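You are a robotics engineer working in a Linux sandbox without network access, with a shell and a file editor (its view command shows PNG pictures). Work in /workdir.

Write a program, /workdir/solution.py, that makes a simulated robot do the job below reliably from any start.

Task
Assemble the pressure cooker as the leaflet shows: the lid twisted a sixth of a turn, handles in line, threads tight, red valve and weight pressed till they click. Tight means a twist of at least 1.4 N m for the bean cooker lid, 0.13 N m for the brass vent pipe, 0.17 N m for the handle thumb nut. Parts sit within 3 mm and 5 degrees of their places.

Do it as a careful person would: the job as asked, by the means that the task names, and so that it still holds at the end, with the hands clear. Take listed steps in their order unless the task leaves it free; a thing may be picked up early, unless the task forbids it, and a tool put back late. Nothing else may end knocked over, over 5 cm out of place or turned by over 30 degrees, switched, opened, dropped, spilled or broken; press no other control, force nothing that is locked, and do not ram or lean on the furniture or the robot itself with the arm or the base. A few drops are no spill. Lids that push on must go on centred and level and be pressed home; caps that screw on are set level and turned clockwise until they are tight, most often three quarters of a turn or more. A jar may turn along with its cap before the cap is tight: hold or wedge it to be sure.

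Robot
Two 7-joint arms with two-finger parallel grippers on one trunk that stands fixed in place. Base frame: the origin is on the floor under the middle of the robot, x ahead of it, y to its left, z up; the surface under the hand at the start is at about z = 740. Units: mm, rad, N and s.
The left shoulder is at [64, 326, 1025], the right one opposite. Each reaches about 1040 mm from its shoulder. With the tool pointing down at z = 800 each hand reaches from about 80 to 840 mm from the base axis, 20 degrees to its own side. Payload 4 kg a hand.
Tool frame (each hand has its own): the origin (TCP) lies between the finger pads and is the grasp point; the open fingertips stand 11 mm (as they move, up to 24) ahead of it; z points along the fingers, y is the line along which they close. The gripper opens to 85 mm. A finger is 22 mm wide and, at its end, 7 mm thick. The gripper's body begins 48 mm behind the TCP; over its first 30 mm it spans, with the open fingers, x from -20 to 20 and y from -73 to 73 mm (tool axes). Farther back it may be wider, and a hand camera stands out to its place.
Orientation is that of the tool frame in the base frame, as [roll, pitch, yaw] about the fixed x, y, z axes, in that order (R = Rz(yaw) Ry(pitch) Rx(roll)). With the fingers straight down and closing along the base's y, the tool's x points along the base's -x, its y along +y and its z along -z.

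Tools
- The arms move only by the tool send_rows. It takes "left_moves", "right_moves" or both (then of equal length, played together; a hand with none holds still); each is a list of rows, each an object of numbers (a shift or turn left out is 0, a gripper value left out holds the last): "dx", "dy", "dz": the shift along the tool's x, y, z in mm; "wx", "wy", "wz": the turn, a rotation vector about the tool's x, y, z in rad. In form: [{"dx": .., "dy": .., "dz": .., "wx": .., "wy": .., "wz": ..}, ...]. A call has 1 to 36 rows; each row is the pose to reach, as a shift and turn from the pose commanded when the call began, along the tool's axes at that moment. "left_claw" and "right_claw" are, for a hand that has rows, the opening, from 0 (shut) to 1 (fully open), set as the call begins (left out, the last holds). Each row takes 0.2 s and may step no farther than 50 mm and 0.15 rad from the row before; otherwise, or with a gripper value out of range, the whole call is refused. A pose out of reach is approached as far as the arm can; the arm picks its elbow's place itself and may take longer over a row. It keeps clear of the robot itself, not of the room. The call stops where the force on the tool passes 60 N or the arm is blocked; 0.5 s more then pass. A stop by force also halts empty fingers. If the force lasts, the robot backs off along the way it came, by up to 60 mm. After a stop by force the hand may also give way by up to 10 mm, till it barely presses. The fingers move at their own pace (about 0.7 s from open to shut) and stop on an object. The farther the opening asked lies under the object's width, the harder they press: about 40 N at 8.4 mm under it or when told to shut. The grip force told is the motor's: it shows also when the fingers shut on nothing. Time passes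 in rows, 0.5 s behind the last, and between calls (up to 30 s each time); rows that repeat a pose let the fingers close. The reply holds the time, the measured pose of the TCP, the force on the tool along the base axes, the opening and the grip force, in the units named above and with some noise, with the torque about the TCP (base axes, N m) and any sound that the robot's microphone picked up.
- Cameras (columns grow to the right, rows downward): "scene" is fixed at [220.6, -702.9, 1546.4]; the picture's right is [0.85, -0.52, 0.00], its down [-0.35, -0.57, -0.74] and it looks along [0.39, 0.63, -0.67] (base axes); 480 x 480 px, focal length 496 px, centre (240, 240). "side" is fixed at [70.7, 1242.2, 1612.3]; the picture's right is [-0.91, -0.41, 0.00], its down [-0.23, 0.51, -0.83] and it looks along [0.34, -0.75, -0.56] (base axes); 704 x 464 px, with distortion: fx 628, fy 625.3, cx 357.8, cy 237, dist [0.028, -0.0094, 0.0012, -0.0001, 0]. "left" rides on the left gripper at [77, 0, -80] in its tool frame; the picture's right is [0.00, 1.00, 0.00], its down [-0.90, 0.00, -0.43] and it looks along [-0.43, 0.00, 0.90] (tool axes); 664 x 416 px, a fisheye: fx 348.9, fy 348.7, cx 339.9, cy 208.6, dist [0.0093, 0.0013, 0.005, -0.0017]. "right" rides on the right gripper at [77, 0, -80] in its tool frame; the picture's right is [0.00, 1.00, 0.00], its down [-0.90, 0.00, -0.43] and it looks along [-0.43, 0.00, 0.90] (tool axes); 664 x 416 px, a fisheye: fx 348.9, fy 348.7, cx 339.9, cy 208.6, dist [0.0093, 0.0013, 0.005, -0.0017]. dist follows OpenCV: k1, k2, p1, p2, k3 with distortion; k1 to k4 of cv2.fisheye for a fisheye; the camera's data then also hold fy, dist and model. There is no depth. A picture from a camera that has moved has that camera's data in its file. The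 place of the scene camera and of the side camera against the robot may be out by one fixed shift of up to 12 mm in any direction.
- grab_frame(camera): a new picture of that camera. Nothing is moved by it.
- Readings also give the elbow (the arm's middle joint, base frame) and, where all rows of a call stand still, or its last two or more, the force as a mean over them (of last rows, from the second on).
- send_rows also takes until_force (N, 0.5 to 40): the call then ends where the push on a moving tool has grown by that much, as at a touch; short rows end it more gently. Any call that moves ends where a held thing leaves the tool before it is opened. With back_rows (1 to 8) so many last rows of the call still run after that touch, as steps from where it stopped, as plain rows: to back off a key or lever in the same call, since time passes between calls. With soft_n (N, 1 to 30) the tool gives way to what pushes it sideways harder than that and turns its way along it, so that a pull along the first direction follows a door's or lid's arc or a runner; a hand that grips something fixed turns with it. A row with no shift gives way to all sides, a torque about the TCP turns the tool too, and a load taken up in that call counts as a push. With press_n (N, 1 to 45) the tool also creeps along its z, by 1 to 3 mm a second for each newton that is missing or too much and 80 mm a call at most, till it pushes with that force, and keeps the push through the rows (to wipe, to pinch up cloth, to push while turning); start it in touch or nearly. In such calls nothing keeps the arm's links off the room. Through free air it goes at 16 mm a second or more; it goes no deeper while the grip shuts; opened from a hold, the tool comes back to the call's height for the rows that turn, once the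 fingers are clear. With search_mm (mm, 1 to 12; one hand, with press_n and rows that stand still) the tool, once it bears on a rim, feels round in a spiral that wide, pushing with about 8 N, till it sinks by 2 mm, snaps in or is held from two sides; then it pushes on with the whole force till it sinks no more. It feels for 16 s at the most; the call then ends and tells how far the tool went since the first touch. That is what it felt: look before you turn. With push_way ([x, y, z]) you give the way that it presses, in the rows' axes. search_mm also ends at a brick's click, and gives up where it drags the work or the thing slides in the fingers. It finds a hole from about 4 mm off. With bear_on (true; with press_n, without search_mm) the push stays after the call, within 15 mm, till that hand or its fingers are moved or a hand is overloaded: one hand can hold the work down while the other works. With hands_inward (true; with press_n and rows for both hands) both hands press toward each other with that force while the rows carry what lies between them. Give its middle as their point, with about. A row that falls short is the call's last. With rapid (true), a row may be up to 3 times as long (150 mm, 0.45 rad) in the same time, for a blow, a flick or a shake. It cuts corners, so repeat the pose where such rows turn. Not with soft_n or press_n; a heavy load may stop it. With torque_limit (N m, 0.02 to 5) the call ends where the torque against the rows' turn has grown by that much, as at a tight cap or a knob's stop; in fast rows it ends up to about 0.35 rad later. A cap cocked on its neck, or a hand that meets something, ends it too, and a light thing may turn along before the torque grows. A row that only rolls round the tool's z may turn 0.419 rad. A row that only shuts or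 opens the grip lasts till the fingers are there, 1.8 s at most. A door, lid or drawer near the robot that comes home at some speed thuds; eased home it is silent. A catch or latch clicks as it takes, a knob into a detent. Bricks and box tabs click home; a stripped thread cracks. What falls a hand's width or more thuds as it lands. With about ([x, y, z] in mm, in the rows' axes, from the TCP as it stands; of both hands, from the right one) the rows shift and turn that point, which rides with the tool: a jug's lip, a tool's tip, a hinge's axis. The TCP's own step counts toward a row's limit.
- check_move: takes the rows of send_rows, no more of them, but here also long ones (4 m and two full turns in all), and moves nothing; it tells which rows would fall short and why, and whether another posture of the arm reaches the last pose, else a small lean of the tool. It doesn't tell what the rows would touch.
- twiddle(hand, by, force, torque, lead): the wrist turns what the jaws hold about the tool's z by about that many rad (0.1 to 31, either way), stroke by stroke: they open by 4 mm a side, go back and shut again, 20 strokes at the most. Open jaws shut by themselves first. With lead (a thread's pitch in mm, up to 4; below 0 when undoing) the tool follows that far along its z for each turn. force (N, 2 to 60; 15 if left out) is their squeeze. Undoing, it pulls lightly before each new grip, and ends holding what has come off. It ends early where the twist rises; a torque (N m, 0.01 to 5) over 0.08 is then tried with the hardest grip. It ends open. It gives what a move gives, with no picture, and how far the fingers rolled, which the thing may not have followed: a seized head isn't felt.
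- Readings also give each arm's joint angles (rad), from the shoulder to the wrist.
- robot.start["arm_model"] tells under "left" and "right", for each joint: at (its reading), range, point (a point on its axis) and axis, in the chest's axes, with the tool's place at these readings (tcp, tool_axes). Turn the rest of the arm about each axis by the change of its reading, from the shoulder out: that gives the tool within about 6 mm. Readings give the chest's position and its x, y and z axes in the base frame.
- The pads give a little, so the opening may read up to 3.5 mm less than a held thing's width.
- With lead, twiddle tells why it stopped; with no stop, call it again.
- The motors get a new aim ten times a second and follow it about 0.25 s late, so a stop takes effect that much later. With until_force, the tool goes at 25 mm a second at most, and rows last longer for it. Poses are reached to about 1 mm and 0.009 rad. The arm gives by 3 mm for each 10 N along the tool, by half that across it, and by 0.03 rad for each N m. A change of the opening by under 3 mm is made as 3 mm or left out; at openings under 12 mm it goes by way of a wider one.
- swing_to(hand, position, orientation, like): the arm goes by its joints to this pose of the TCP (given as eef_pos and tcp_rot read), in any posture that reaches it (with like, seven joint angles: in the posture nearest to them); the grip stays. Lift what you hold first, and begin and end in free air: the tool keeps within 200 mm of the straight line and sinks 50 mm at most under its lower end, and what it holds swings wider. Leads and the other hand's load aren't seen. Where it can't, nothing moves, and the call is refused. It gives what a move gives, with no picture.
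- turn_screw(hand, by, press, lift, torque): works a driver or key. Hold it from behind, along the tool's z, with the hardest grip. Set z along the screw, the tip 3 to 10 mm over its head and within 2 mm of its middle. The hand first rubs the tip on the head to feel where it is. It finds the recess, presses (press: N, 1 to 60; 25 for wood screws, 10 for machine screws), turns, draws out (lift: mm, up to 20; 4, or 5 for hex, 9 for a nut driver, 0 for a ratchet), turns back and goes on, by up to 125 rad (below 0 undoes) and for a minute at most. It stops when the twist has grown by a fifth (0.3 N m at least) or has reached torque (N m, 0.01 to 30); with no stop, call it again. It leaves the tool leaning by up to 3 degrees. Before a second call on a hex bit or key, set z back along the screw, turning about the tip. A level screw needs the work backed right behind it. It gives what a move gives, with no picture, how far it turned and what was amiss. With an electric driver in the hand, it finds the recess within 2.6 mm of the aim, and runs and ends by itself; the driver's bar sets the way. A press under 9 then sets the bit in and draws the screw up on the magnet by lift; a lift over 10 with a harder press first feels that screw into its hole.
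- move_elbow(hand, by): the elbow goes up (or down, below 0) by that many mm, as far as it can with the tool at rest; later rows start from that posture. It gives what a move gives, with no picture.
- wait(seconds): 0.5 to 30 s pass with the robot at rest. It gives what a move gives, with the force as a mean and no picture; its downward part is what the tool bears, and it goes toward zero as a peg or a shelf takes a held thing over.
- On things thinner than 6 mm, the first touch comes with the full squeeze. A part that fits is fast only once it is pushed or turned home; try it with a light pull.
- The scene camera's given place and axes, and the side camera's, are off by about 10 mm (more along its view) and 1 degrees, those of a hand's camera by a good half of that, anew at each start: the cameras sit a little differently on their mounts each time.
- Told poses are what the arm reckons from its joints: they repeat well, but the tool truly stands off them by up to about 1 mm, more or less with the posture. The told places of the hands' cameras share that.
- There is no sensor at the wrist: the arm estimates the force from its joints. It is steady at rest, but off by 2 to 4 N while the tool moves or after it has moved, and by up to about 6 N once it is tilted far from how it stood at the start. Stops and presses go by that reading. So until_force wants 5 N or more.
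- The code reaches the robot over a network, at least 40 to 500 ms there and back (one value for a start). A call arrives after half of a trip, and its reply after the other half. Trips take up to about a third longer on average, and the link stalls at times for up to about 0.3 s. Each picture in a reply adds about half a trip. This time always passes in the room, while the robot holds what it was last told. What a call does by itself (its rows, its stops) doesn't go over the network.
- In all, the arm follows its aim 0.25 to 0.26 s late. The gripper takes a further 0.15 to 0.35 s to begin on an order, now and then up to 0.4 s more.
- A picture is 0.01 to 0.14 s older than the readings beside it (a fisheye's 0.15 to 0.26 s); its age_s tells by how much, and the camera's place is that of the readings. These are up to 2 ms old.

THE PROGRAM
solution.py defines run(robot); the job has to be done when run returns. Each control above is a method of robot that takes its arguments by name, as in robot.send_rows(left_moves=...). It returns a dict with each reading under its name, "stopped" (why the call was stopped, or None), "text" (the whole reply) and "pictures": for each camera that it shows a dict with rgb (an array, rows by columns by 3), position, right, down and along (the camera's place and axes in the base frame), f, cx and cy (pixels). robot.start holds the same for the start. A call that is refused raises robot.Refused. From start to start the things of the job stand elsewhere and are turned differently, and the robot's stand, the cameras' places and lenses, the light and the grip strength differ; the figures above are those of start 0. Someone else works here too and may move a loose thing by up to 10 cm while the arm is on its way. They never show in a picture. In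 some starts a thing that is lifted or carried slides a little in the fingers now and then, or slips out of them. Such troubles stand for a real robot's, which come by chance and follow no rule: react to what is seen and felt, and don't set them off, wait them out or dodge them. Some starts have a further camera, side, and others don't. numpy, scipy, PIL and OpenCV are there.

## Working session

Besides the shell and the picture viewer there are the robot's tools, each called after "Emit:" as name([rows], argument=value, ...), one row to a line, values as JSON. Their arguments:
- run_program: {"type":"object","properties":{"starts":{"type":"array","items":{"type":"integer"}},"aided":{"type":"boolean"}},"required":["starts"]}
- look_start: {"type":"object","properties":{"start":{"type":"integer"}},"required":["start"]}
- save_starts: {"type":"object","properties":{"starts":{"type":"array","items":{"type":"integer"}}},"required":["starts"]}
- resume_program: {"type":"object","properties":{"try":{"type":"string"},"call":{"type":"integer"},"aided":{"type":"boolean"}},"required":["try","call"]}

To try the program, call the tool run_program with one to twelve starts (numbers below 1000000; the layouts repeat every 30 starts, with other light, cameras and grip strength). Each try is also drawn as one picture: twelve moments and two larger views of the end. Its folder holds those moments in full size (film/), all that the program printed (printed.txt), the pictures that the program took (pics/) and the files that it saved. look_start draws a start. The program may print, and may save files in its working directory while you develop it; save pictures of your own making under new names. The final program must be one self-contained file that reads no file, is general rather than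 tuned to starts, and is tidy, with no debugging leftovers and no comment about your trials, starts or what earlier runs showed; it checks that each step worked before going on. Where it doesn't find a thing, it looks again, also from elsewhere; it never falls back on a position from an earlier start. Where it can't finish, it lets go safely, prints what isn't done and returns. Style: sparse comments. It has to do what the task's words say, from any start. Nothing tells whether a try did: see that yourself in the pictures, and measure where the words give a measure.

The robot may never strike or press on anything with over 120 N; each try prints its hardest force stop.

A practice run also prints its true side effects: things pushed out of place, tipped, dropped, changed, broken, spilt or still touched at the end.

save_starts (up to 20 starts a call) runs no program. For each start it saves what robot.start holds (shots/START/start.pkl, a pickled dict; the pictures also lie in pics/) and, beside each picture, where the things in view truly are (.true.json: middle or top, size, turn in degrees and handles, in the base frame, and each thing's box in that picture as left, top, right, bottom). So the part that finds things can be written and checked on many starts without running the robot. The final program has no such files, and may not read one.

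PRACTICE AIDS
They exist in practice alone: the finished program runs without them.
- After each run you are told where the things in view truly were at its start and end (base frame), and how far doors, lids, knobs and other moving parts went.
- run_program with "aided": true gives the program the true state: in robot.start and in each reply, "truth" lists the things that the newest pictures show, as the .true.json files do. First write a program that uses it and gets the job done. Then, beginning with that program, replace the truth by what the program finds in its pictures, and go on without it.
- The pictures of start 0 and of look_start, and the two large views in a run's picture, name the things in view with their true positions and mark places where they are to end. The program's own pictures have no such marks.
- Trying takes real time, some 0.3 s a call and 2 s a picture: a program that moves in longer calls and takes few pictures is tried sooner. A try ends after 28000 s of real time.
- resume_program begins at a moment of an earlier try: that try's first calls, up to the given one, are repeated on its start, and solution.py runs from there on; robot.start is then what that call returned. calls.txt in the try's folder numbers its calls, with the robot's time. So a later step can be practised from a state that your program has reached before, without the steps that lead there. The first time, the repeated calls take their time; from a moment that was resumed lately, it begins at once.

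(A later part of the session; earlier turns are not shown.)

```bash
cd /workdir; ls dev runs; cat dev/p1_geom.py dev/p2_shape.py
```

```text
dev:
c1.py
c2.py
c3.py
c4.py
cam.py
dbg.py
e1.py
e2.py
e3.py
e4.py
e5.py
e5b.py
e6.py
e6b.py
e7.py
e7b.py
fitdev.py
g1.py
g2.py
g3.py
g4.py
kin.py
kin_c.py
leaf.py
mk.sh
mot.py
mounts.pkl
p1_geom.py
p2_shape.py
p3_view.py
p4_models.py
p5_arm.py
t1.py
tab.py
view.py
x0.py

runs:
002_start1
004_start0
005_start0
007_start0
007_start1
007_start4
007_start7
008_start0
008_start1
008_start4
008_start7
009_start0
010_start0
011_start0
012_start0
013_start0
014_start0
015_start0
016_start0
017_start0
017_start4
017_start7
018_start4
019_start4
020_start4
021_start4
022_start4
023_start4
024_start4
025_start4
026_start4
027_start4
028_start4
029_start4
030_start4
030_start9
031_start4
032_start4
033_start4
import functools
import itertools
import math

import cv2
import numpy as np
from scipy import ndimage
from scipy.optimize import least_squares
from scipy.spatial.transform import Rotation

UP = np.array([0.0, 0.0, 1.0])
DEG = math.pi / 180


def unit(v):
    v = np.asarray(v, float)
    return v / (np.linalg.norm(v, axis=-1, keepdims=True) + 1e-12)


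def norm(v):
    return float(np.linalg.norm(v))


def wrap(a):
    return (a + math.pi) % (2 * math.pi) - math.pi


def way(yaw):
    return np.array([math.cos(yaw), math.sin(yaw), 0.0])


def heading(v):
    return math.atan2(v[1], v[0])


def at(p, z):
    return np.array([p[0], p[1], z], float)


def turn(vector):
    return Rotation.from_rotvec(np.asarray(vector, float)).as_matrix()


def turn_of(R):
    return Rotation.from_matrix(R).as_rotvec()


def turn_onto(a, b):
    axis = np.cross(a, b)
    if norm(axis) < 1e-6:
        axis = np.cross(a, [1.0, 0.1, 0.0]) * 1e-6
    return turn(unit(axis) * math.atan2(norm(axis), np.dot(a, b)))


class Pose:
    def __init__(self, p=(0, 0, 0), R=None):
        self.p = np.array(p, float)
        self.R = np.eye(3) if R is None else np.array(R, float)

    def __call__(self, points):
        return np.asarray(points, float) @ self.R.T + self.p

    def __matmul__(self, other):
        return Pose(self(other.p), self.R @ other.R)

    def __add__(self, shift):
        return Pose(self.p + shift, self.R)

    def __sub__(self, shift):
        return Pose(self.p - shift, self.R)

    @property
    def inv(self):
        return Pose(-self.R.T @ self.p, self.R.T)

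    @property
    def yaw(self):
        return heading(self.R[:, 0])

    @property
    def axis(self):
        return self.R[:, 2]

    @property
    def tilt(self):
        return math.acos(np.clip(self.R[2, 2], -1, 1))

    def turned(self, vector, about=None):
        about = self.p if about is None else about
        R = turn(vector)
        return Pose(about + R @ (self.p - about), R @ self.R)


def level(p, yaw=0.0):
    return Pose(p, turn(UP * yaw))


# ---------------------------------------------------------------- shapes

def rounded(x0, x1, y0, y1, r0, r1):
    """A rectangle's outline with corners of radius r0 at x0 and r1 at x1."""
    corners = (x1 - r1, y1 - r1, r1), (x0 + r0, y1 - r0, r0), (x0 + r0, y0 + r0, r0), (x1 - r1, y0 + r1, r1)
    return [(x + r * math.cos(a), y + r * math.sin(a))
            for k, (x, y, r) in enumerate(corners) for a in (k + np.linspace(0, 1, 7 if r else 1)) * math.pi / 2]


class Shape:
    """Convex pieces, for hiding, and samples on their edges and faces, for matching."""

    def __init__(self, spacing=1.5):
        self.spacing, self.pieces, self.rows, self.faces = spacing, [], [], []

    def line(self, a, b, n1, n2, sharp=True):
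        count = max(1, round(norm(b - a) / self.spacing))
        for s in (np.arange(count) + 0.5) / count:
            self.rows.append(np.r_[a + (b - a) * s, unit(b - a), n1, n2, sharp, norm(b - a) / count])
        return self

    def loft(self, rings, paint=None, edges=True):
        rings = np.array(rings, float)
        ahead = np.roll(rings, -1, 1)
        sides = unit(np.cross(ahead[:-1] - rings[:-1], rings[1:] - rings[:-1]))
        top = unit(np.cross(rings[0] - rings[0, 0], ahead[0] - rings[0, 0]).sum(0))
        normals = np.r_[sides.reshape(-1, 3), [-top, top]]
        points = np.r_[rings[:-1].reshape(-1, 3), [rings[0, 0], rings[-1, 0]]]
        self.pieces.append((normals, (normals * points).sum(1), rings.reshape(-1, 3)))
        for k, i in np.ndindex(*rings.shape[:2]) if edges else ():
            below, above = sides[k - 1, i] if k else -top, sides[k, i] if k < len(sides) else top
            self.line(rings[k, i], ahead[k, i], below, above, below @ above < 0.85)
            if k < len(sides):
                self.line(rings[k, i], rings[k + 1, i], sides[k, i - 1], above, sides[k, i - 1] @ above < 0.6)
                self.faces.append((paint, (rings[k:k + 2, i] + ahead[k:k + 2, i]).mean(0) / 2, above))
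            if k in (0, len(sides)):
                self.faces.append((paint, 0.7 * rings[k, i] + 0.3 * rings[k].mean(0), top if k else -top))
        return self

    def outline(self, radius, z, x=0.0, count=None):
        count = count or int(np.clip(2 * math.pi * radius / self.spacing, 20, 96))
        a = (np.arange(count) + 0.5) * 2 * math.pi / count
        return np.c_[np.cos(a), np.sin(a), 0 * a] * radius / math.cos(math.pi / count) + [x, 0, z]

    def round(self, profile, x=0.0, count=None, **more):
        count = count or len(self.outline(max(r for r, _ in profile), 0))
        return self.loft([self.outline(r, z, x, count) for r, z in profile], **more)

    def box(self, xs, ys, zs, **more):
        (x0, x1), (y0, y1) = sorted(xs), sorted(ys)
        return self.loft([[(x0, y0, z), (x1, y0, z), (x1, y1, z), (x0, y1, z)] for z in zs], **more)

    def circle(self, radius, z, x=0.0, facing=UP):
        ring = self.outline(radius, z, x)
        for a, b in zip(ring, np.roll(ring, -1, 0)):
            self.line(a, b, facing, facing)
        return self

    def hides(self, eye, points, grow=-0.2):
        hidden = np.zeros(len(points), bool)
        for normals, offsets, _ in self.pieces:
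            inside = offsets + grow - points @ normals.T
            closing = (eye - points) @ normals.T
            t = inside / np.where(np.abs(closing) < 1e-9, 1e-9, closing)
            hidden |= np.where(closing < 0, t, 0).max(1, initial=0) < np.where(closing >= 0, t, 1).min(1, initial=1)
        return hidden

    def edges(self, eye):
        """The edges seen from a point: places, directions, lengths, and which are outline."""
        rows = self.rows = np.asarray(self.rows)
        sight = unit(eye - rows[:, :3])
        a, b = (sight * rows[:, 6:9]).sum(1), (sight * rows[:, 9:12]).sum(1)
        rim = a * b < 0
        keep = rim | ((rows[:, 12] > 0) & (np.minimum(a, b) > 0.12))
        keep[keep] = ~self.hides(eye, rows[keep, :3])
        return rows[keep, :3], rows[keep, 3:6], rows[keep, 13], rim[keep]

    @property
    def corners(self):
        return np.concatenate([piece[2] for piece in self.pieces])
```

```bash
cd /workdir; cat dev/p3_view.py dev/p4_models.py
```

```text
# ---------------------------------------------------------------- the gripper and its camera

PAD_HALF, PAD_THICK, PAD_LONG = 11.0, 6.95, 37.7


def tip_reach(gap):
    """How far the fingertips stand ahead of the TCP."""
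    return -33.05 + math.sqrt(57.15 ** 2 - (gap / 2 - 5.6) ** 2)


@functools.lru_cache(64)
def finger_shape(gap, edges=False):
    shape, tip = Shape(1.0), tip_reach(gap)
    pad = rounded(tip - PAD_LONG, tip, -PAD_HALF, PAD_HALF, 0, 5.35)
    for s in (-1, 1):
        def ys(a, b):
            return sorted([s * (gap / 2 + a), s * (gap / 2 + b)])
        shape.loft([[(x, y, z) for z, x in pad] for y in ys(0.35, PAD_THICK)], edges=edges)
        shape.box((-8, 8), ys(PAD_THICK, 16), (tip - 45, tip - 7), edges=False)
        shape.box((-20, 20), ys(0, 48), (tip - 90, tip - PAD_LONG - 3), edges=False)
    shape.rows = [row for row in shape.rows if row[2] > tip - PAD_LONG + 4]
    return shape


class View:
    """A hand camera's picture; the camera's pose has x to the right, y down and z ahead."""

    def __init__(self, picture, tool, mount, gap):
        self.rgb = cv2.GaussianBlur(picture["rgb"].astype(np.float32), (0, 0), 0.6)
        self.focus = np.array([picture["f"], picture.get("fy", picture["f"])])
        self.centre = np.array([picture["cx"], picture["cy"]])
        self.dist = np.r_[np.asarray(picture["dist"])[3::-1], 1.0]
        self.tool, self.camera, self.gap = tool, tool @ mount, gap
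        self.eye, self.fingers, self.fields = self.camera.p, finger_shape(gap), {}

    def project(self, points):
        q = (np.asarray(points, float) - self.eye) @ self.camera.R
        r = np.hypot(q[..., 0], q[..., 1]) + 1e-9
        angle = np.arctan2(r, q[..., 2])
        bent = angle * np.polyval(self.dist, np.minimum(angle, 1.4) ** 2)
        return q[..., :2] * (bent / r)[..., None] * self.focus + self.centre

    def ray(self, pixels):
        q = (np.asarray(pixels, float) - self.centre) / self.focus
        angle = bent = np.hypot(q[..., 0], q[..., 1]) + 1e-9
        for _ in range(4):
            angle = bent / np.polyval(self.dist, angle ** 2)
        return np.concatenate([q * (np.sin(angle) / bent)[..., None], np.cos(angle)[..., None]], -1) @ self.camera.R.T

    def within(self, pixels, margin=4):
        return ((pixels > margin) & (pixels < np.array(self.rgb.shape[1::-1]) - 1 - margin)).all(-1)

    def shows(self, points, grow=0.8):
        points, back = np.atleast_2d(points), self.tool.inv
        return self.within(self.project(points)) & ~self.fingers.hides(back(self.eye), back(points), grow)

    def sample(self, pixels, image=None):
        grid = np.asarray(pixels, np.float32)
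        return cv2.remap(self.rgb if image is None else image, grid[..., 0], grid[..., 1], cv2.INTER_LINEAR,
                         borderMode=cv2.BORDER_REPLICATE)

    def steps(self, points, along, span):
        """The strongest colour steps across edges: their distances in mm, strengths, and the mm's direction."""
        across = unit(np.cross(points - self.eye, along))
        pixels = self.project(points)
        tangent = unit(self.project(points + along * 0.1) - pixels)
        normal = np.c_[-tangent[:, 1], tangent[:, 0]]
        scale = ((self.project(points + across * 0.1) - pixels) * normal).sum(1) * 10
        s = np.arange(-span - 1.5, span + 1.51, 0.5)
        line = pixels[:, None] + normal[:, None] * s[:, None]
        colours = sum(self.sample(line + tangent[:, None] * t) for t in (-0.9, 0, 0.9)) / 3
        g = np.linalg.norm(colours[:, 3:] - colours[:, :-3], axis=2)
        g /= 12 + 0.05 * (colours[:, 3:] + colours[:, :-3]).mean(2)
        a, b, c = g[:, :-2], g[:, 1:-1], g[:, 2:]
        peak = np.where((b > a) & (b >= c), b * b / (1 + b * b), 0)
        place = (s[2:-3] + 0.25) + 0.25 * np.clip((a - c) / np.minimum(a - 2 * b + c, -1e-9), -1, 1)
        best = np.argsort(-peak, 1)[:, :4]
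        return np.take_along_axis(place, best, 1), np.take_along_axis(peak, best, 1), across * scale[:, None]

    def field(self, blur):
        """Edge strength and doubled edge direction at each pixel."""
        if blur not in self.fields:
            self.fields[blur] = edge_field(self.rgb, blur)
        return self.fields[blur]

    def response(self, points, along, blur):
        pixels = self.project(points)
        x, y = np.moveaxis(unit(self.project(points + along * 0.1) - pixels), -1, 0)
        field = self.sample(pixels, self.field(blur))
        return (field[..., 0] * (x * x - y * y) + field[..., 1] * 2 * x * y) * self.within(pixels, 1)


def edge_field(rgb, blur):
    soft = cv2.GaussianBlur(rgb, (0, 0), blur)
    gy, gx = np.gradient(soft, axis=(0, 1))
    field = np.dstack([(gy * gy - gx * gx).sum(2), -2 * (gx * gy).sum(2)])
    floor = ((9 + 0.075 * soft.mean(2)) / (0.8 + blur)) ** 2
    return (field / (floor + np.linalg.norm(field, axis=2))[..., None]).astype(np.float32)


# ---------------------------------------------------------------- matching shapes to pictures

FREE = (8, 8, 8, 0.3, 0.3, 0.3)
FLAT = (8, 8, 0.7, 1e-4, 1e-4, 0.1)


def seen_edges(shape, pose, view, others=(), own=False):
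    points, along, length, rim = shape.edges(pose.inv(view.eye))
    points, along = pose(points), along @ pose.R.T
    sight = points - view.eye
    weight = length * np.linalg.norm(np.cross(along, sight), axis=1) / (sight ** 2).sum(1) * view.focus[0] / 3
    weight = np.minimum(weight, 2) * np.where(rim, 1, 0 if own else 0.7)
    keep = (view.within(view.project(points)) if own else view.shows(points)) & (weight > 0)
    for other, place in others:
        keep[keep] = ~other.hides(place.inv(view.eye), place.inv(points[keep]), -0.4)
    return points[keep], along[keep], weight[keep]


def pull(places, strengths, moved, width):
    """Each sample's soft choice among its steps: the distance left in pixels, and how well it is met."""
    left = places - moved[:, None]
    w = strengths * np.exp(-0.5 * (left / width) ** 2)
    sharp = w * w + 1e-12
    return (sharp * left).sum(1) / sharp.sum(1), w.max(1)


def fit(shape, pose, views, slack=FLAT, spans=(6, 3, 2), others=(), frame=None):
    """Moves a shape onto the edges in the views. Gives its pose and the share of its edges that are met.

    slack says how far it may shift and turn along the frame's axes. With no shape, the fingers are matched.
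    """
    frame = np.kron(np.eye(2), np.eye(3) if frame is None else frame)
    stiff = frame @ np.diag(np.array(slack, float) ** -2) @ frame.T
    start, score = pose, 0.0
    for span in spans:
        found = []
        for view in views:
            points, along, weight = seen_edges(shape or finger_shape(view.gap, True), pose, view, others, not shape)
            if len(points) > 3:
                places, strengths, across = view.steps(points, along, span)
                found.append((places, strengths, np.c_[across, np.cross(points - pose.p, across)], weight))
        if sum(len(f[0]) for f in found) < 12:
            return pose, 0.0
        places, strengths, J, weight = map(np.concatenate, zip(*found))
        gone, step = np.r_[pose.p - start.p, turn_of(pose.R @ start.R.T)], np.zeros(6)
        for width in np.geomspace(span * 0.6, max(0.6, span * 0.2), 7):
            left, met = pull(places, strengths, J @ step, width)
            Jw = J.T * (met * weight)
            step += np.linalg.solve(Jw @ J + stiff, Jw @ left - stiff @ (gone + step))
        pose = (pose + step[:3]).turned(step[3:])
        score = np.average(pull(places, strengths, J @ step, 0.8)[1], weights=weight)
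    return pose, float(score)


def grid(*ranges):
    return np.array(list(itertools.product(*(np.arange(-int(r / s), int(r / s) + 1) * s for r, s in ranges))), float)


def scan(shape, pose, views, shifts, blur=1.5, others=(), most=90):
    """The edge response of a shape at each of many shifts."""
    total, count = np.zeros(len(shifts)), 1e-9
    for view in views:
        points, along, weight = seen_edges(shape or finger_shape(view.gap, True), pose, view, others, not shape)
        if len(points) > 3:
            pick = np.searchsorted(np.cumsum(weight), (np.arange(most) + 0.5) / most * weight.sum())
            total += view.response(points[pick] + shifts[:, None], along[pick], blur).mean(1) * weight.sum()
            count += weight.sum()
    return total / count


# ---------------------------------------------------------------- the things (mm, origin in the middle of the foot)

POT_TOP, POT_LEDGE, POT_RADIUS = 123.0, 117.0, 102.0
BOSS_TOP, STUD_X, PIN_X, SOCKET_X, PLATE_TOP = 42.0, 75.0, 135.0, -55.0, 37.0


def slab(outline, zs):
    return [[(x, y, z) for x, y in outline] for z in zs]


def pot_shape():
    shape = Shape(4.0).circle(POT_RADIUS, POT_TOP).circle(86.8, POT_LEDGE + 0.3)
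    shape.loft(slab(rounded(113, 245, -14, 14, 4, 9), (85, 102)), paint="black")
    return shape.round([(86, 0), (86, 105)], count=20, edges=False)


def lid_shape():
    shape = Shape(2.0).circle(106.6, 17.3)
    shape.round([(105, 0), (105, 17), (80, 24), (50, 29.5), (10, 32.5)], count=24, edges=False)
    shape.round([(14, 30), (14, BOSS_TOP)], count=32).round([(3.6, BOSS_TOP), (3.6, 55)], paint="brass")
    shape.round([(10.5, 26), (10.5, 40)], SOCKET_X).circle(5, 40, SOCKET_X)
    shape.box((52, 165), (-10.8, 10.8), (PLATE_TOP - 3, PLATE_TOP))
    return shape.round([(2.9, PLATE_TOP), (2.9, 66)], STUD_X).round([(2.9, PLATE_TOP), (2.9, 49)], PIN_X)


SHAPES = {
    "pot": pot_shape(),
    "lid": lid_shape(),
    "ring": Shape(4.0).circle(98, 10).circle(88, 10),
    "board": Shape(4.0).box((-140, 140), (-35, 35), (0, 10), paint="wood"),
    "handle": Shape(2.0).loft(slab(rounded(-17, 170, -14.9, 14.9, 7, 10), (0, 18)), paint="black")
                        .circle(3.5, 18).circle(3.5, 18, PIN_X - STUD_X),
    "nut": Shape().round([(12.1, 0), (12.1, 12)], count=32).circle(3, 12).circle(3, 0, facing=-UP),
    "valve": Shape().round([(3, 0), (4.5, 2), (4.5, 8)], paint="red")
                    .round([(9, 8), (9, 18), (7.5, 20)], count=28, paint="red"),
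    "washer": Shape().round([(11.4, 0), (11.4, 3)], count=32, paint="orange").circle(4.5, 3).circle(4.5, 0, facing=-UP),
    "pipe": Shape().round([(9.5, 0), (9.5, 14)], count=6, paint="brass")
                   .round([(3.75, 14), (3.75, 33.5), (2, 36)], paint="brass").circle(4, 0, facing=-UP),
    "weight": Shape().round([(13.5, 0), (13.5, 13.7)], count=36).circle(4.4, 0, facing=-UP)
                     .round([(15.8, 13.7), (15.8, 27.7), (10.5, 32)], count=36, paint="black"),
}
```

```bash
cd /workdir; cat dev/p5_arm.py dev/dbg.py dev/x0.py dev/mk.sh dev/fitdev.py dev/view.py
```

```text
# ---------------------------------------------------------------- the arms

FACING_DOWN = np.diag([1.0, -1.0, -1.0])
ROW_KEYS = ("dx", "dy", "dz", "wx", "wy", "wz")


class Trouble(Exception):
    """A step did not work out."""


def hand(p, yaw, pitch=0.0):
    """A tool pose: fingers down, the camera toward yaw; with pitch the fingers lean that way, the camera on top."""
    return Pose(p, turn(UP * yaw) @ turn([0, -pitch, 0]) @ FACING_DOWN)


def row(shift=(0, 0, 0), vector=(0, 0, 0)):
    return dict(zip(ROW_KEYS, map(float, np.r_[shift, vector])))


class Arm:
    def __init__(self, link, name):
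        self.link, self.name, self.side = link, name, 1 if name == "left" else -1
        start = link.robot.start
        model, chest = start["arm_model"][name], np.array(start["chest position"])
        self.zero, self.limits = np.array(model["at"]), np.array(model["range"])
        self.points, self.axes = np.array(model["point"]) + chest, unit(model["axis"])
        self.tip = Pose(np.array(model["tcp"]) + chest, Rotation.from_matrix(np.transpose(model["tool_axes"])).as_matrix())
        self.shoulder = at(self.points[0], self.points[1, 2])
        self.mount, self.aim = None, self.pose

    def read(self, key):
        return np.array(self.link.readings[f"{self.name}_{key}"], float)

    @property
    def pose(self):
        return Pose(self.read("eef_pos"), Rotation.from_euler("xyz", self.read("tcp_rot")).as_matrix())

    @property
    def gap(self):
        return float(np.clip(self.read("finger_gap"), 0, 86))

    @property
    def force(self):
        return self.read("ft_force")

    def bearing(self, p):
        return heading(p[:2] - self.shoulder[:2])

    def span(self, p):
        return norm(p[:2] - self.shoulder[:2])

    def forward(self, joints):
        place, points, axes = Pose(), [], []
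        for point, axis, R in zip(self.points, self.axes, turn(self.axes * (joints - self.zero)[:, None])):
            points.append(place(point))
            axes.append(place.R @ axis)
            place = place @ Pose(point - R @ point, R)
        return place @ self.tip, np.array(points), np.array(axes)

    def posture(self, pose):
        """Joint angles for a pose with the elbow on top, or None where the arm would be near a limit."""
        wrist = pose([0, 0, -309.5])
        reach, bearing = norm(wrist - self.shoulder), self.bearing(wrist)
        if not 270 < reach < 727:
            return None
        upper, fore = 420.8, 314.3
        elbow = math.acos((reach ** 2 - upper ** 2 - fore ** 2) / (2 * upper * fore))
        lean = math.atan2(self.span(wrist), wrist[2] - self.shoulder[2])
        lean -= math.atan2(fore * math.sin(elbow), upper + fore * math.cos(elbow))
        forearm = turn(UP * bearing) @ turn([0, lean + elbow, 0])
        a, b, c = Rotation.from_matrix(forearm.T @ pose.R @ turn(UP * math.pi)).as_euler("ZYZ")
        if not 0.3 < b < 1.98 or abs(a) > 2.2 or abs(c) > 2.7:
            return None
        return np.array([-self.side * bearing, lean, 0, elbow, self.side * a, b, self.side * c])

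    def reaches(self, *poses):
        return all(self.posture(pose) is not None for pose in poses)

    def send(self, rows, opening=None, **more):
        more[self.name + "_moves"] = rows
        if opening is not None:
            more[self.name + "_claw"] = float(np.clip(opening / 85, 0, 1))
        reply = self.link.call("send_rows", **more)
        last = [rows[-1][key] for key in ROW_KEYS]
        self.aim = self.aim @ Pose(last[:3], turn(last[3:]))
        miss = self.aim.inv @ self.pose
        if reply["stopped"] or "press_n" in more or norm(miss.p) > 4 or norm(turn_of(miss.R)) > 0.03:
            self.aim = self.pose
        elif norm(last[:3]) > 2 and rows[-1] == rows[-2:][0] and "until_force" not in more:
            self.aim = self.aim + (self.pose.p - self.aim.p) * (0.9 if norm(last[:3]) > 45 else 0.5)
        return reply

    def split(self, pose):
        """A pose's lean from straight down, and its yaw from the arm's bearing."""
        lean = turn_onto(-UP, pose.axis)
        return turn_of(lean), wrap(heading(lean.T @ pose.R[:, 0]) - self.bearing(pose.p))

    def route(self, start, goal, step, pivot=None):
        (lean0, yaw0), (lean1, yaw1) = self.split(start), self.split(goal)
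        yaw0, yaw1 = yaw0 + self.bearing(start.p), yaw1 + self.bearing(goal.p)
        pivot = np.zeros(3) if pivot is None else pivot
        swing = abs(yaw1 - yaw0) + norm(lean1 - lean0)
        count = max(1, math.ceil(max((norm(goal.p - start.p) + swing * norm(pivot)) / step, swing / 0.13)))
        poses = []
        for s in np.arange(1, count + 1) / count:
            R = turn(lean0 + s * (lean1 - lean0)) @ hand(UP, yaw0 + s * (yaw1 - yaw0)).R
            poses.append(Pose(start(pivot) + s * (goal(pivot) - start(pivot)) - R @ pivot, R))
        return poses

    def move(self, *goals, step=40.0, opening=None, settle=2, pivot=None, **more):
        """Moves through the goals in straight lines. Gives the reply of the last call."""
        poses, start = [], self.aim
        for goal in goals:
            poses += self.route(start, goal, step, pivot)
            start = goal
        while True:
            back = self.aim.inv
            rows = [row((back @ pose).p, turn_of((back @ pose).R)) for pose in poses[:18]]
            poses = poses[18:]
            reply = self.send(rows + rows[-1:] * (2 if poses else settle), opening, **more)
            if reply["stopped"] or not poses:
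                return reply

    def approach(self, goal, back=UP, **more):
        """Comes to a goal in short moves, each of which corrects what the one before has missed."""
        for distance in (9, 4.5, 0):
            reply = self.move(goal + back * distance, step=15, **more)
        return reply

    def rest(self, rows=2, **more):
        return self.send([row()] * rows, **more)

    def jaws(self, opening):
        self.send([row()], opening)
        self.rest()
        return self.gap

    def swing(self, pose):
        self.link.call("swing_to", hand=self.name, position=pose.p.tolist(), like=self.posture(pose).tolist(),
                       orientation=Rotation.from_matrix(pose.R).as_euler("xyz").tolist())
        self.aim = pose

    def look(self):
        picture = self.link.call("grab_frame", camera=self.name)["pictures"][self.name]
        if self.mount is None:
            axes = Rotation.from_matrix(np.transpose([picture[k] for k in ("right", "down", "along")]))
            self.mount = self.pose.inv @ Pose(picture["position"], axes.as_matrix())
        return View(picture, self.pose, self.mount, self.gap)

    def calibrate(self):
        """Finds where the camera truly sits from its view of the fingers."""
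        views = []
        for opening in (42, 85):
            self.jaws(opening)
            views.append(self.look())
        tool = self.pose
        shifts = grid((14, 1), (14, 1), (24, 2)) @ views[0].camera.R.T
        guess = tool + shifts[np.argmax(scan(None, tool, views, shifts, most=50))]
        found, score = fit(None, guess, views, (10, 10, 10, 0.01, 0.01, 0.01), (6, 4, 2.5, 2, 2))
        if score > 0.4:
            self.mount = found.inv @ tool @ self.mount
        return score > 0.4


class Link:
    def __init__(self, robot):
        self.robot, self.readings = robot, dict(robot.start)

    def call(self, name, **arguments):
        try:
            reply = getattr(self.robot, name)(**arguments)
        except self.robot.Refused as refusal:
            raise Trouble(f"{name} was refused: {refusal}") from None
        self.readings.update(reply)
        return reply


import pickle as _pk, os as _os
np.set_printoptions(precision=1, suppress=True, linewidth=170)
TRUTH = {}; QUIET = [False]
_N = [0]
NAMES = {'bean cooker pot':'pot','bean cooker lid':'lid','cooker sealing ring':'ring','valve board':'board','cooker lid handle':'handle','handle thumb nut':'nut','red safety valve':'valve','valve washer':'washer','brass vent pipe':'pipe','valve weight':'weight','pressure cooker leaflet':'leaflet'}
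def _note(rep):
    for t in rep.get('truth') or []: TRUTH[NAMES.get(t['name'],t['name'])] = t
_call = Link.call
def _logged(self, name, **a):
    if not TRUTH: _note(self.robot.start)
    rep = _call(self, name, **a); _N[0] += 1; _note(rep)
    if name != 'grab_frame':
        h = a.get('hand') or ('left' if 'left_moves' in a else 'right')
        extra = {k: (round(v,2) if isinstance(v,float) else v) for k, v in a.items() if not k.endswith('moves') and k not in ('hand','position','orientation','like','about')}
        known = ('clock','left_','right_','chest','left joints allow','right joints allow')
        text = ' | '.join(l for l in rep.get('text','').split('\n') if not l.startswith(known))
        text = text.replace('the commanded pose now lies on the row\'s line, as far along as the tool got','').replace('the force on the tool changed by as much as was asked','FORCE')
        if name == 'twiddle': text += str({k: v for k, v in rep.items() if not k.startswith(known) and k not in ('text','truth','pictures')})
        if h+'_eef_pos' in rep and not QUIET[0]:
            print(f"  #{_N[0]} {rep['clock']} {name[:4]} {h[0]} {extra or ''} p{rep[h+'_eef_pos']} F{rep[h+'_ft_force']} M{rep[h+'_moment']} g{rep[h+'_finger_gap']}/{rep[h+'_grasp_force']} {text}".replace(', ',','))
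    return rep
Link.call = _logged
_look = Arm.look
def _saved(self):
    v = _look(self); v.n = _N[0]; picture = self.link.readings['pictures'][self.name]
    _pk.dump(dict(picture, rgb=cv2.imencode('.jpg',picture['rgb'],[cv2.IMWRITE_JPEG_QUALITY,98,cv2.IMWRITE_JPEG_SAMPLING_FACTOR,cv2.IMWRITE_JPEG_SAMPLING_FACTOR_444])[1], pose=(self.pose.p, self.pose.R), mount=(self.mount.p, self.mount.R), gap=self.gap, truth=dict(TRUTH), hand=self.name), open(f'v{_N[0]:04d}.pkl', 'wb'))
    if not QUIET[0]: print(f'  #{_N[0]} look {self.name}')
    return v
Arm.look = _saved
def true_pose(n, T=None):
    t = (T or TRUTH)[n]; c = np.array(t['centre'], float); y = t['yaw']*DEG
    off = {'pot':71.5,'lid':29,'handle':76.5}.get(n,0)
    return level(at(c-off*way(y), c[2]-t['size'][2]/2), y)
def ps(p): return f"{p.p} yaw {p.yaw/DEG:.1f} tilt {p.tilt/DEG:.1f}"

_send = Arm.send
def _sent(self, *a, **k):
    r = _send(self, *a, **k); m = self.pose.p - self.aim.p
    if SHOWMISS: print('      miss', m, turn_of(self.pose.R @ self.aim.R.T)*1000)
    return r
Arm.send = _sent
SHOWMISS = False


def arms(robot, cal=True):
    link = Link(robot)
    L, R = Arm(link, 'left'), Arm(link, 'right')
    for a in (L, R) if cal else ():
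        p = np.array([450, a.side*420, 1080.])
        a.swing(hand(p, a.bearing(p)))
        a.calibrate()
    if not cal:
        for a in (L, R): a.mount = Pose(*MOUNTS[a.name])
    return link, L, R

def either(a, p, yaw, pitch=0):
    ys = sorted([yaw, yaw+math.pi], key=lambda y: abs(wrap(y - a.bearing(p))))
    return hand(p, ys[0], pitch)

def park(a):
    a.move(Pose(at(a.pose.p, max(a.pose.p[2], 1000)), a.pose.R), hand([450, a.side*420, 1050], 0))

def tp(*names):
    for n in names: print('TRUE', n, TRUTH[n]['centre'], TRUTH[n]['yaw'], TRUTH[n]['tilt'], TRUTH[n]['foot_top_z'])

def seeall(link):
    link.call('grab_frame', camera='scene')

MOUNTS = {'left': ([76.83304818128964, 0.6993310575991698, -85.01452768594683], [[-0.002885427300937916, -0.9043199346110156, -0.426845557754112], [0.9999837526035511, -0.00470779636184077, 0.003214215664007188], [-0.004916181262963394, -0.4268293482394847, 0.9043188257706712]]), 'right': ([73.8422696969674, 3.0562170805877775, -66.07118767088339], [[0.010532651058686603, -0.905209549047985, -0.4248349509798126], [0.9999383938691476, 0.00804632114324443, 0.007646252837116683], [-0.0035031026341351967, -0.4248893138552717, 0.9052385316829654]])}

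def do_ring(link, L, R):
    seeall(link)
    ring = true_pose('ring'); ring = level(at(ring.p, 740))
    d = unit(at(R.shoulder - ring.p, 0))
    g = either(R, at(ring.p + d*93, 744 + tip_reach(10)), heading(d) + math.pi/2)
    R.move(g + UP*100, opening=30)
    R.look()
    R.approach(g)
    R.jaws(0)
    held = R.pose.inv @ ring
    R.move(g + UP*170, step=25)
    R.look()
    pot = true_pose('pot')
    d2 = unit(at(R.shoulder - pot.p, 0))
    g = level(at(pot.p, 857), heading(d2) - heading(d)) @ held.inv
    R.move(g + UP*40, step=25)
    R.look()
    R.approach(g + UP*12)
    R.look()
    R.move(g + UP*2.5, step=2)
    R.jaws(22)
    R.move(g + UP*80, step=20)
    R.look(); tp('ring', 'pot')
    park(R)
MOUNTS = {'left': ([75.32425070577426, 2.9171395862747564, -77.26486508026585], [[-0.008098869363929818, -0.9027159735818614, -0.4301607598970133], [0.9999312286035963, -0.010959870490135998, 0.004173643748652594], [-0.00848212109835854, -0.43009737534538567, 0.9027426551031488]]), 'right': ([79.50625631354973, -1.9639937231586955, -88.78470232517886], [[-0.012219857093002294, -0.9072154393218733, -0.4204887890879456], [0.9999240505849337, -0.01041290322132903, -0.006592761812895581], [0.0016025462380038465, -0.42053741581757415, 0.9072737810292056]])}

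def do_twist(link, L, R, off):
    seeall(link)
    pot, lid = true_pose('pot'), true_pose('lid')
    held = L.pose.inv @ lid
    held.p[:2] = -76, 0
    g = level(at(pot.p, 857), pot.yaw+off*DEG) @ held.inv
    L.approach(g + UP*12)
    L.move(g - UP*10, step=3, until_force=8, settle=0)
    L.look(); tp('lid')
    g = hand(pot([222,0,104]), pot.yaw, -25*DEG)
    R.move(g + UP*100, opening=60)
    R.move(g, step=20); R.jaws(0)
    about = L.pose.inv(at(pot.p, L.pose.p[2]))
    QUIET[0] = True
    def torque(a): return a.read('moment')[2] + np.cross(a.pose.p - pot.p, a.read('mean force'))[2]/1000
    for k, d in enumerate([.14,.14,.14,.14,.14]+[.05]*16):
        r = L.send([row(vector=(0,0,a)) for a in (d/2,d,d,d,d,d)], about=about.tolist(), **(dict(press_n=8) if k<3 else {}))
        L.look()
        print(f"hand {L.pose.yaw/DEG:.1f} z {L.pose.p[2]} lid {TRUTH['lid']['yaw']} {TRUTH['lid']['centre'][2]} pot {TRUTH['pot']['yaw']} TL {torque(L):.2f} TR {torque(R):.2f} {r['stopped']}", [l for l in r['text'].split('\n') if not l.startswith(('left','right','chest','clock'))])
        if r['stopped'] or abs(torque(L)) > 2.2: break
    L.jaws(40); R.jaws(50)
    L.move(L.pose + UP*80); R.move(R.pose + UP*80)
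    L.look(); R.look(); tp('lid','pot')
    QUIET[0] = False

def fit_lid(a, views, guess=None, slack=(8,8,2,1e-4,1e-4,0.1), others=()):
    lid = guess or true_pose('lid')
    found, s = fit(SHAPES['lid'], lid, views, slack, others=others)
    print(f'lid fit {np.round(found.p*10)/10} {found.yaw/DEG:.2f} score {s:.2f}')
    return found

def tolerance(a, top, depth, offsets, force=8):
    QUIET[0] = True
    for off in offsets:
        g = top + np.r_[off, 0.]
        a.approach(g)
        p0 = a.pose.p
        r = a.move(g - UP*(depth+5), step=3, until_force=force, settle=0)
        a.rest(2)
        print(f'off {off} real {(p0-top.p)[:2]} went {top.p[2]-a.pose.p[2]:.1f} of {depth} shift {(a.pose.p-p0)[:2]} F {a.force}', [l[:40] for l in r['text'].split('\n') if not l.startswith(('left','right','chest','clock'))])
        a.move(Pose(at(a.pose.p, top.p[2]), top.R), step=5)
    QUIET[0] = False

def pick_upright(a, name, width, lift=3, yaw=None, opening=None, grip=0):
    a.look()
    t = true_pose(name); z = TRUTH[name]['foot_top_z'][0]
    t = level(at(t.p, 758 if name == 'washer' else 740 if z < 745 else 750))
    yaw = a.bearing(t.p) if yaw is None else yaw
    g = hand(t([0,0,lift+tip_reach(width)]), yaw)
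    a.move(high(a, a.pose), high(a, g), g + UP*45, opening=opening or width+20)
    v = a.look()
    t, s = fit(SHAPES[name], t, [v], (8,8,.3,1e-4,1e-4,1e-4)); print(name, ps(t), s)
    g = hand(t([0,0,lift+tip_reach(width)]), yaw)
    a.approach(g); a.jaws(grip)
    v = a.look()
    t, s = fit(SHAPES[name], t, [v], (8,8,.3,1e-4,1e-4,1e-4)); print(name, ps(t), s)
    held = a.pose.inv @ t; print(held.p)
    a.move(g + UP*30, step=10); a.look()
    a.move(high(a, g))
    return held

def hover(a, name, held, spot, above, yaw=None):
    seeall(a.link)
    lid = true_pose('lid'); lid.p[2] = 854.5
    yaw = a.bearing(lid(spot)) if yaw is None else yaw
    g = hand(lid(spot), yaw); g = g - g.R @ held.p
    a.move(g + UP*(above+50), g + UP*(above+20))
    v = a.look()
    lid = fit_lid(a, [v], lid, FLAT, others=[(SHAPES[name], a.pose @ held), (SHAPES['handle'], lid @ level([STUD_X,0,PLATE_TOP]))])
    t, s = fit(SHAPES[name], a.pose @ held, [v], (8,8,.3,1e-4,1e-4,1e-4)); print(name, s, (a.pose.inv @ t).p)
    g = hand(lid(spot), yaw); g = g - g.R @ held.p
    a.approach(g + UP*above); a.look()
    return g

def high(a, g, z=990):
    p = at(g.p, z)
    if a.span(p) > 650: p -= way(a.bearing(p))*(a.span(p)-650)
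    return Pose(p, g.R)
cd /workdir; cat dev/p[1-5]_*.py dev/dbg.py dev/$1.py > solution.py; python3 -m py_compile solution.py
exec(open('/workdir/dev/p1_geom.py').read()); exec(open('/workdir/dev/p2_shape.py').read())
import pickle,glob,sys
np.set_printoptions(precision=2,suppress=True,linewidth=170)
sys.path.insert(0,'/workdir/dev')
from view import load,sheet
import cam as CAM
exec(open('/workdir/dev/p3_view.py').read())
M0=Pose([77,0,-80],Rotation.from_matrix(np.array([[0,1,0],[-0.9027,0,-0.4303],[-0.4303,0,0.9027]]).T).as_matrix())
def toolpose(p):
    if 'pose' in p: return Pose(*p['pose'])
    C=Pose(p['position'],Rotation.from_matrix(CAM.axes(p).T).as_matrix()); return C@M0.inv
def mount(d): return Pose(M0.p+d[:3],turn(np.array(d[3:])/100)@M0.R)
def draw(view,items,scale=3,crop=None,raw=None):
    im=np.clip(view.rgb,0,255).astype(np.uint8)[...,::-1]
    P=[]
    for shape,pose in items:
        p,t,l,rim=shape.edges(pose.inv(view.eye)); p=pose(p); P.append(view.project(p[view.shows(p,-0.3)]))
    P=np.concatenate(P)
    if crop is None: crop=np.r_[np.maximum(P.min(0)-12,0),P.max(0)+12].astype(int)
    if scale>20: scale=scale/max(crop[2]-crop[0],crop[3]-crop[1])
    im=im[crop[1]:crop[3],crop[0]:crop[2]]
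    im=cv2.resize(im,None,fx=scale,fy=scale,interpolation=cv2.INTER_CUBIC)
    for u in P: cv2.circle(im,tuple(np.round(((u-crop[:2]+.5)*scale-.5)*8).astype(int)),7,(255,0,255),-1,cv2.LINE_AA,3)
    return im
def devfit(build,x,pics,spans=(10,6,4,2.5,2,2),prior=None,free=None,verbose=True):
    """build(x,k)->(mount,tool,[(shape,pose)]) ; sample order must not depend on x"""
    x=np.array(x,float); x0=x.copy(); free=np.arange(len(x)) if free is None else np.array(free)
    prior=np.full(len(x),30.) if prior is None else np.array(prior,float)
    for span in spans:
        PL=[];ST=[];J=[];K=[]
        for k,pic in enumerate(pics):
            m,tl,items=build(x,k); v=View(pic,tl,m,pic.get('gap',85))
            alts=[]
            for i in free:
                y=x.copy();y[i]+=1e-3;alts.append(build(y,k))
            for n,(shape,pose) in enumerate(items):
                rows=np.asarray(shape.rows); p,t,l,rim=shape.edges(pose.inv(v.eye))
                if not len(p): continue
                idx=np.array([np.argmin(np.abs(rows[:,:3]-q).sum(1)) for q in p])
                P=pose(p); ok=v.shows(P,-0.3 if shape.spacing==1.0 and 'own' in pic else .8); P=P[ok];idx=idx[ok]
                if len(P)<3: continue
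                pl,st,G=v.steps(P,t[ok]@pose.R.T,span)
                cols=[]
                for m2,tl2,it2 in alts:
                    s2,p2=it2[n]; r2=np.asarray(s2.rows)
                    if len(r2)!=len(rows): r2=rows
                    Q=(v.camera@(tl2@m2).inv)(p2(r2[idx,:3]))
                    cols.append(((Q-P)*G).sum(1)*1e3)
                PL.append(pl);ST.append(st);J.append(np.array(cols).T);K.append(np.full(len(P),k))
        PL,ST,J,K=map(np.concatenate,(PL,ST,J,K)); d=np.zeros(len(free))
        for width in np.geomspace(span*.6,max(.6,span*.2),8):
            r,w=pull(PL,ST,J@d,width)
            H=(J*w[:,None]).T@J+np.diag(1/prior[free]**2)
            d+=np.linalg.solve(H,J.T@(w*r)-(x[free]+d-x0[free])/prior[free]**2)
        x[free]+=d
    r,w=pull(PL,ST,J@d,.7)
    if verbose: print('score %.2f rms %.2f'%(w.mean(),np.sqrt((w*r*r).sum()/w.sum())),'per view',np.array([w[K==k].mean() for k in range(len(pics)) if (K==k).any()]))
    return x
exec(open('/workdir/dev/p4_models.py').read()); exec(open('/workdir/dev/p5_arm.py').read())
def LV(f):
    p=load(f); v=View(p,Pose(*p['pose']),Pose(*p['mount']),p['gap']); v.truth=p.get('truth'); return v
import sys,pickle;sys.path.insert(0,'/workdir/dev')
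from cam import *
def load(f):
    if f.endswith('.pkl'):
        p=pickle.load(open(f,'rb'))
        if p['rgb'].ndim<3: p['rgb']=cv2.imdecode(p['rgb'],1)
        return p
    import json
    p=json.load(open(f[:-4]+'.json')); p['rgb']=cv2.imread(f)[...,::-1].copy(); return p
def sheet(ims,cols):
    h=max(i.shape[0] for i in ims);w=max(i.shape[1] for i in ims)
    rows=(len(ims)+cols-1)//cols; S=np.zeros((rows*h,cols*w,3),np.uint8)
    for k,i in enumerate(ims): S[k//cols*h:k//cols*h+i.shape[0],k%cols*w:k%cols*w+i.shape[1]]=i
    return S
if __name__=='__main__':
    out=sys.argv[1];cols=int(sys.argv[2]);sc=float(sys.argv[3]);ims=[]
    crop=None
    for f in sys.argv[4:]:
        if f.startswith('c='): crop=[int(v) for v in f[2:].split(',')] if f[2:] else None; continue
        im=load(f)['rgb'][...,::-1]
        if crop: im=im[crop[1]:crop[3],crop[0]:crop[2]]
        im=cv2.resize(im,None,fx=sc,fy=sc,interpolation=cv2.INTER_CUBIC if sc>1 else cv2.INTER_AREA)
        cv2.putText(im,f.split('/')[-1][:-4],(3,12),0,0.45,(0,255,255),1); ims.append(im)
    cv2.imwrite(out,sheet(ims,cols))
```

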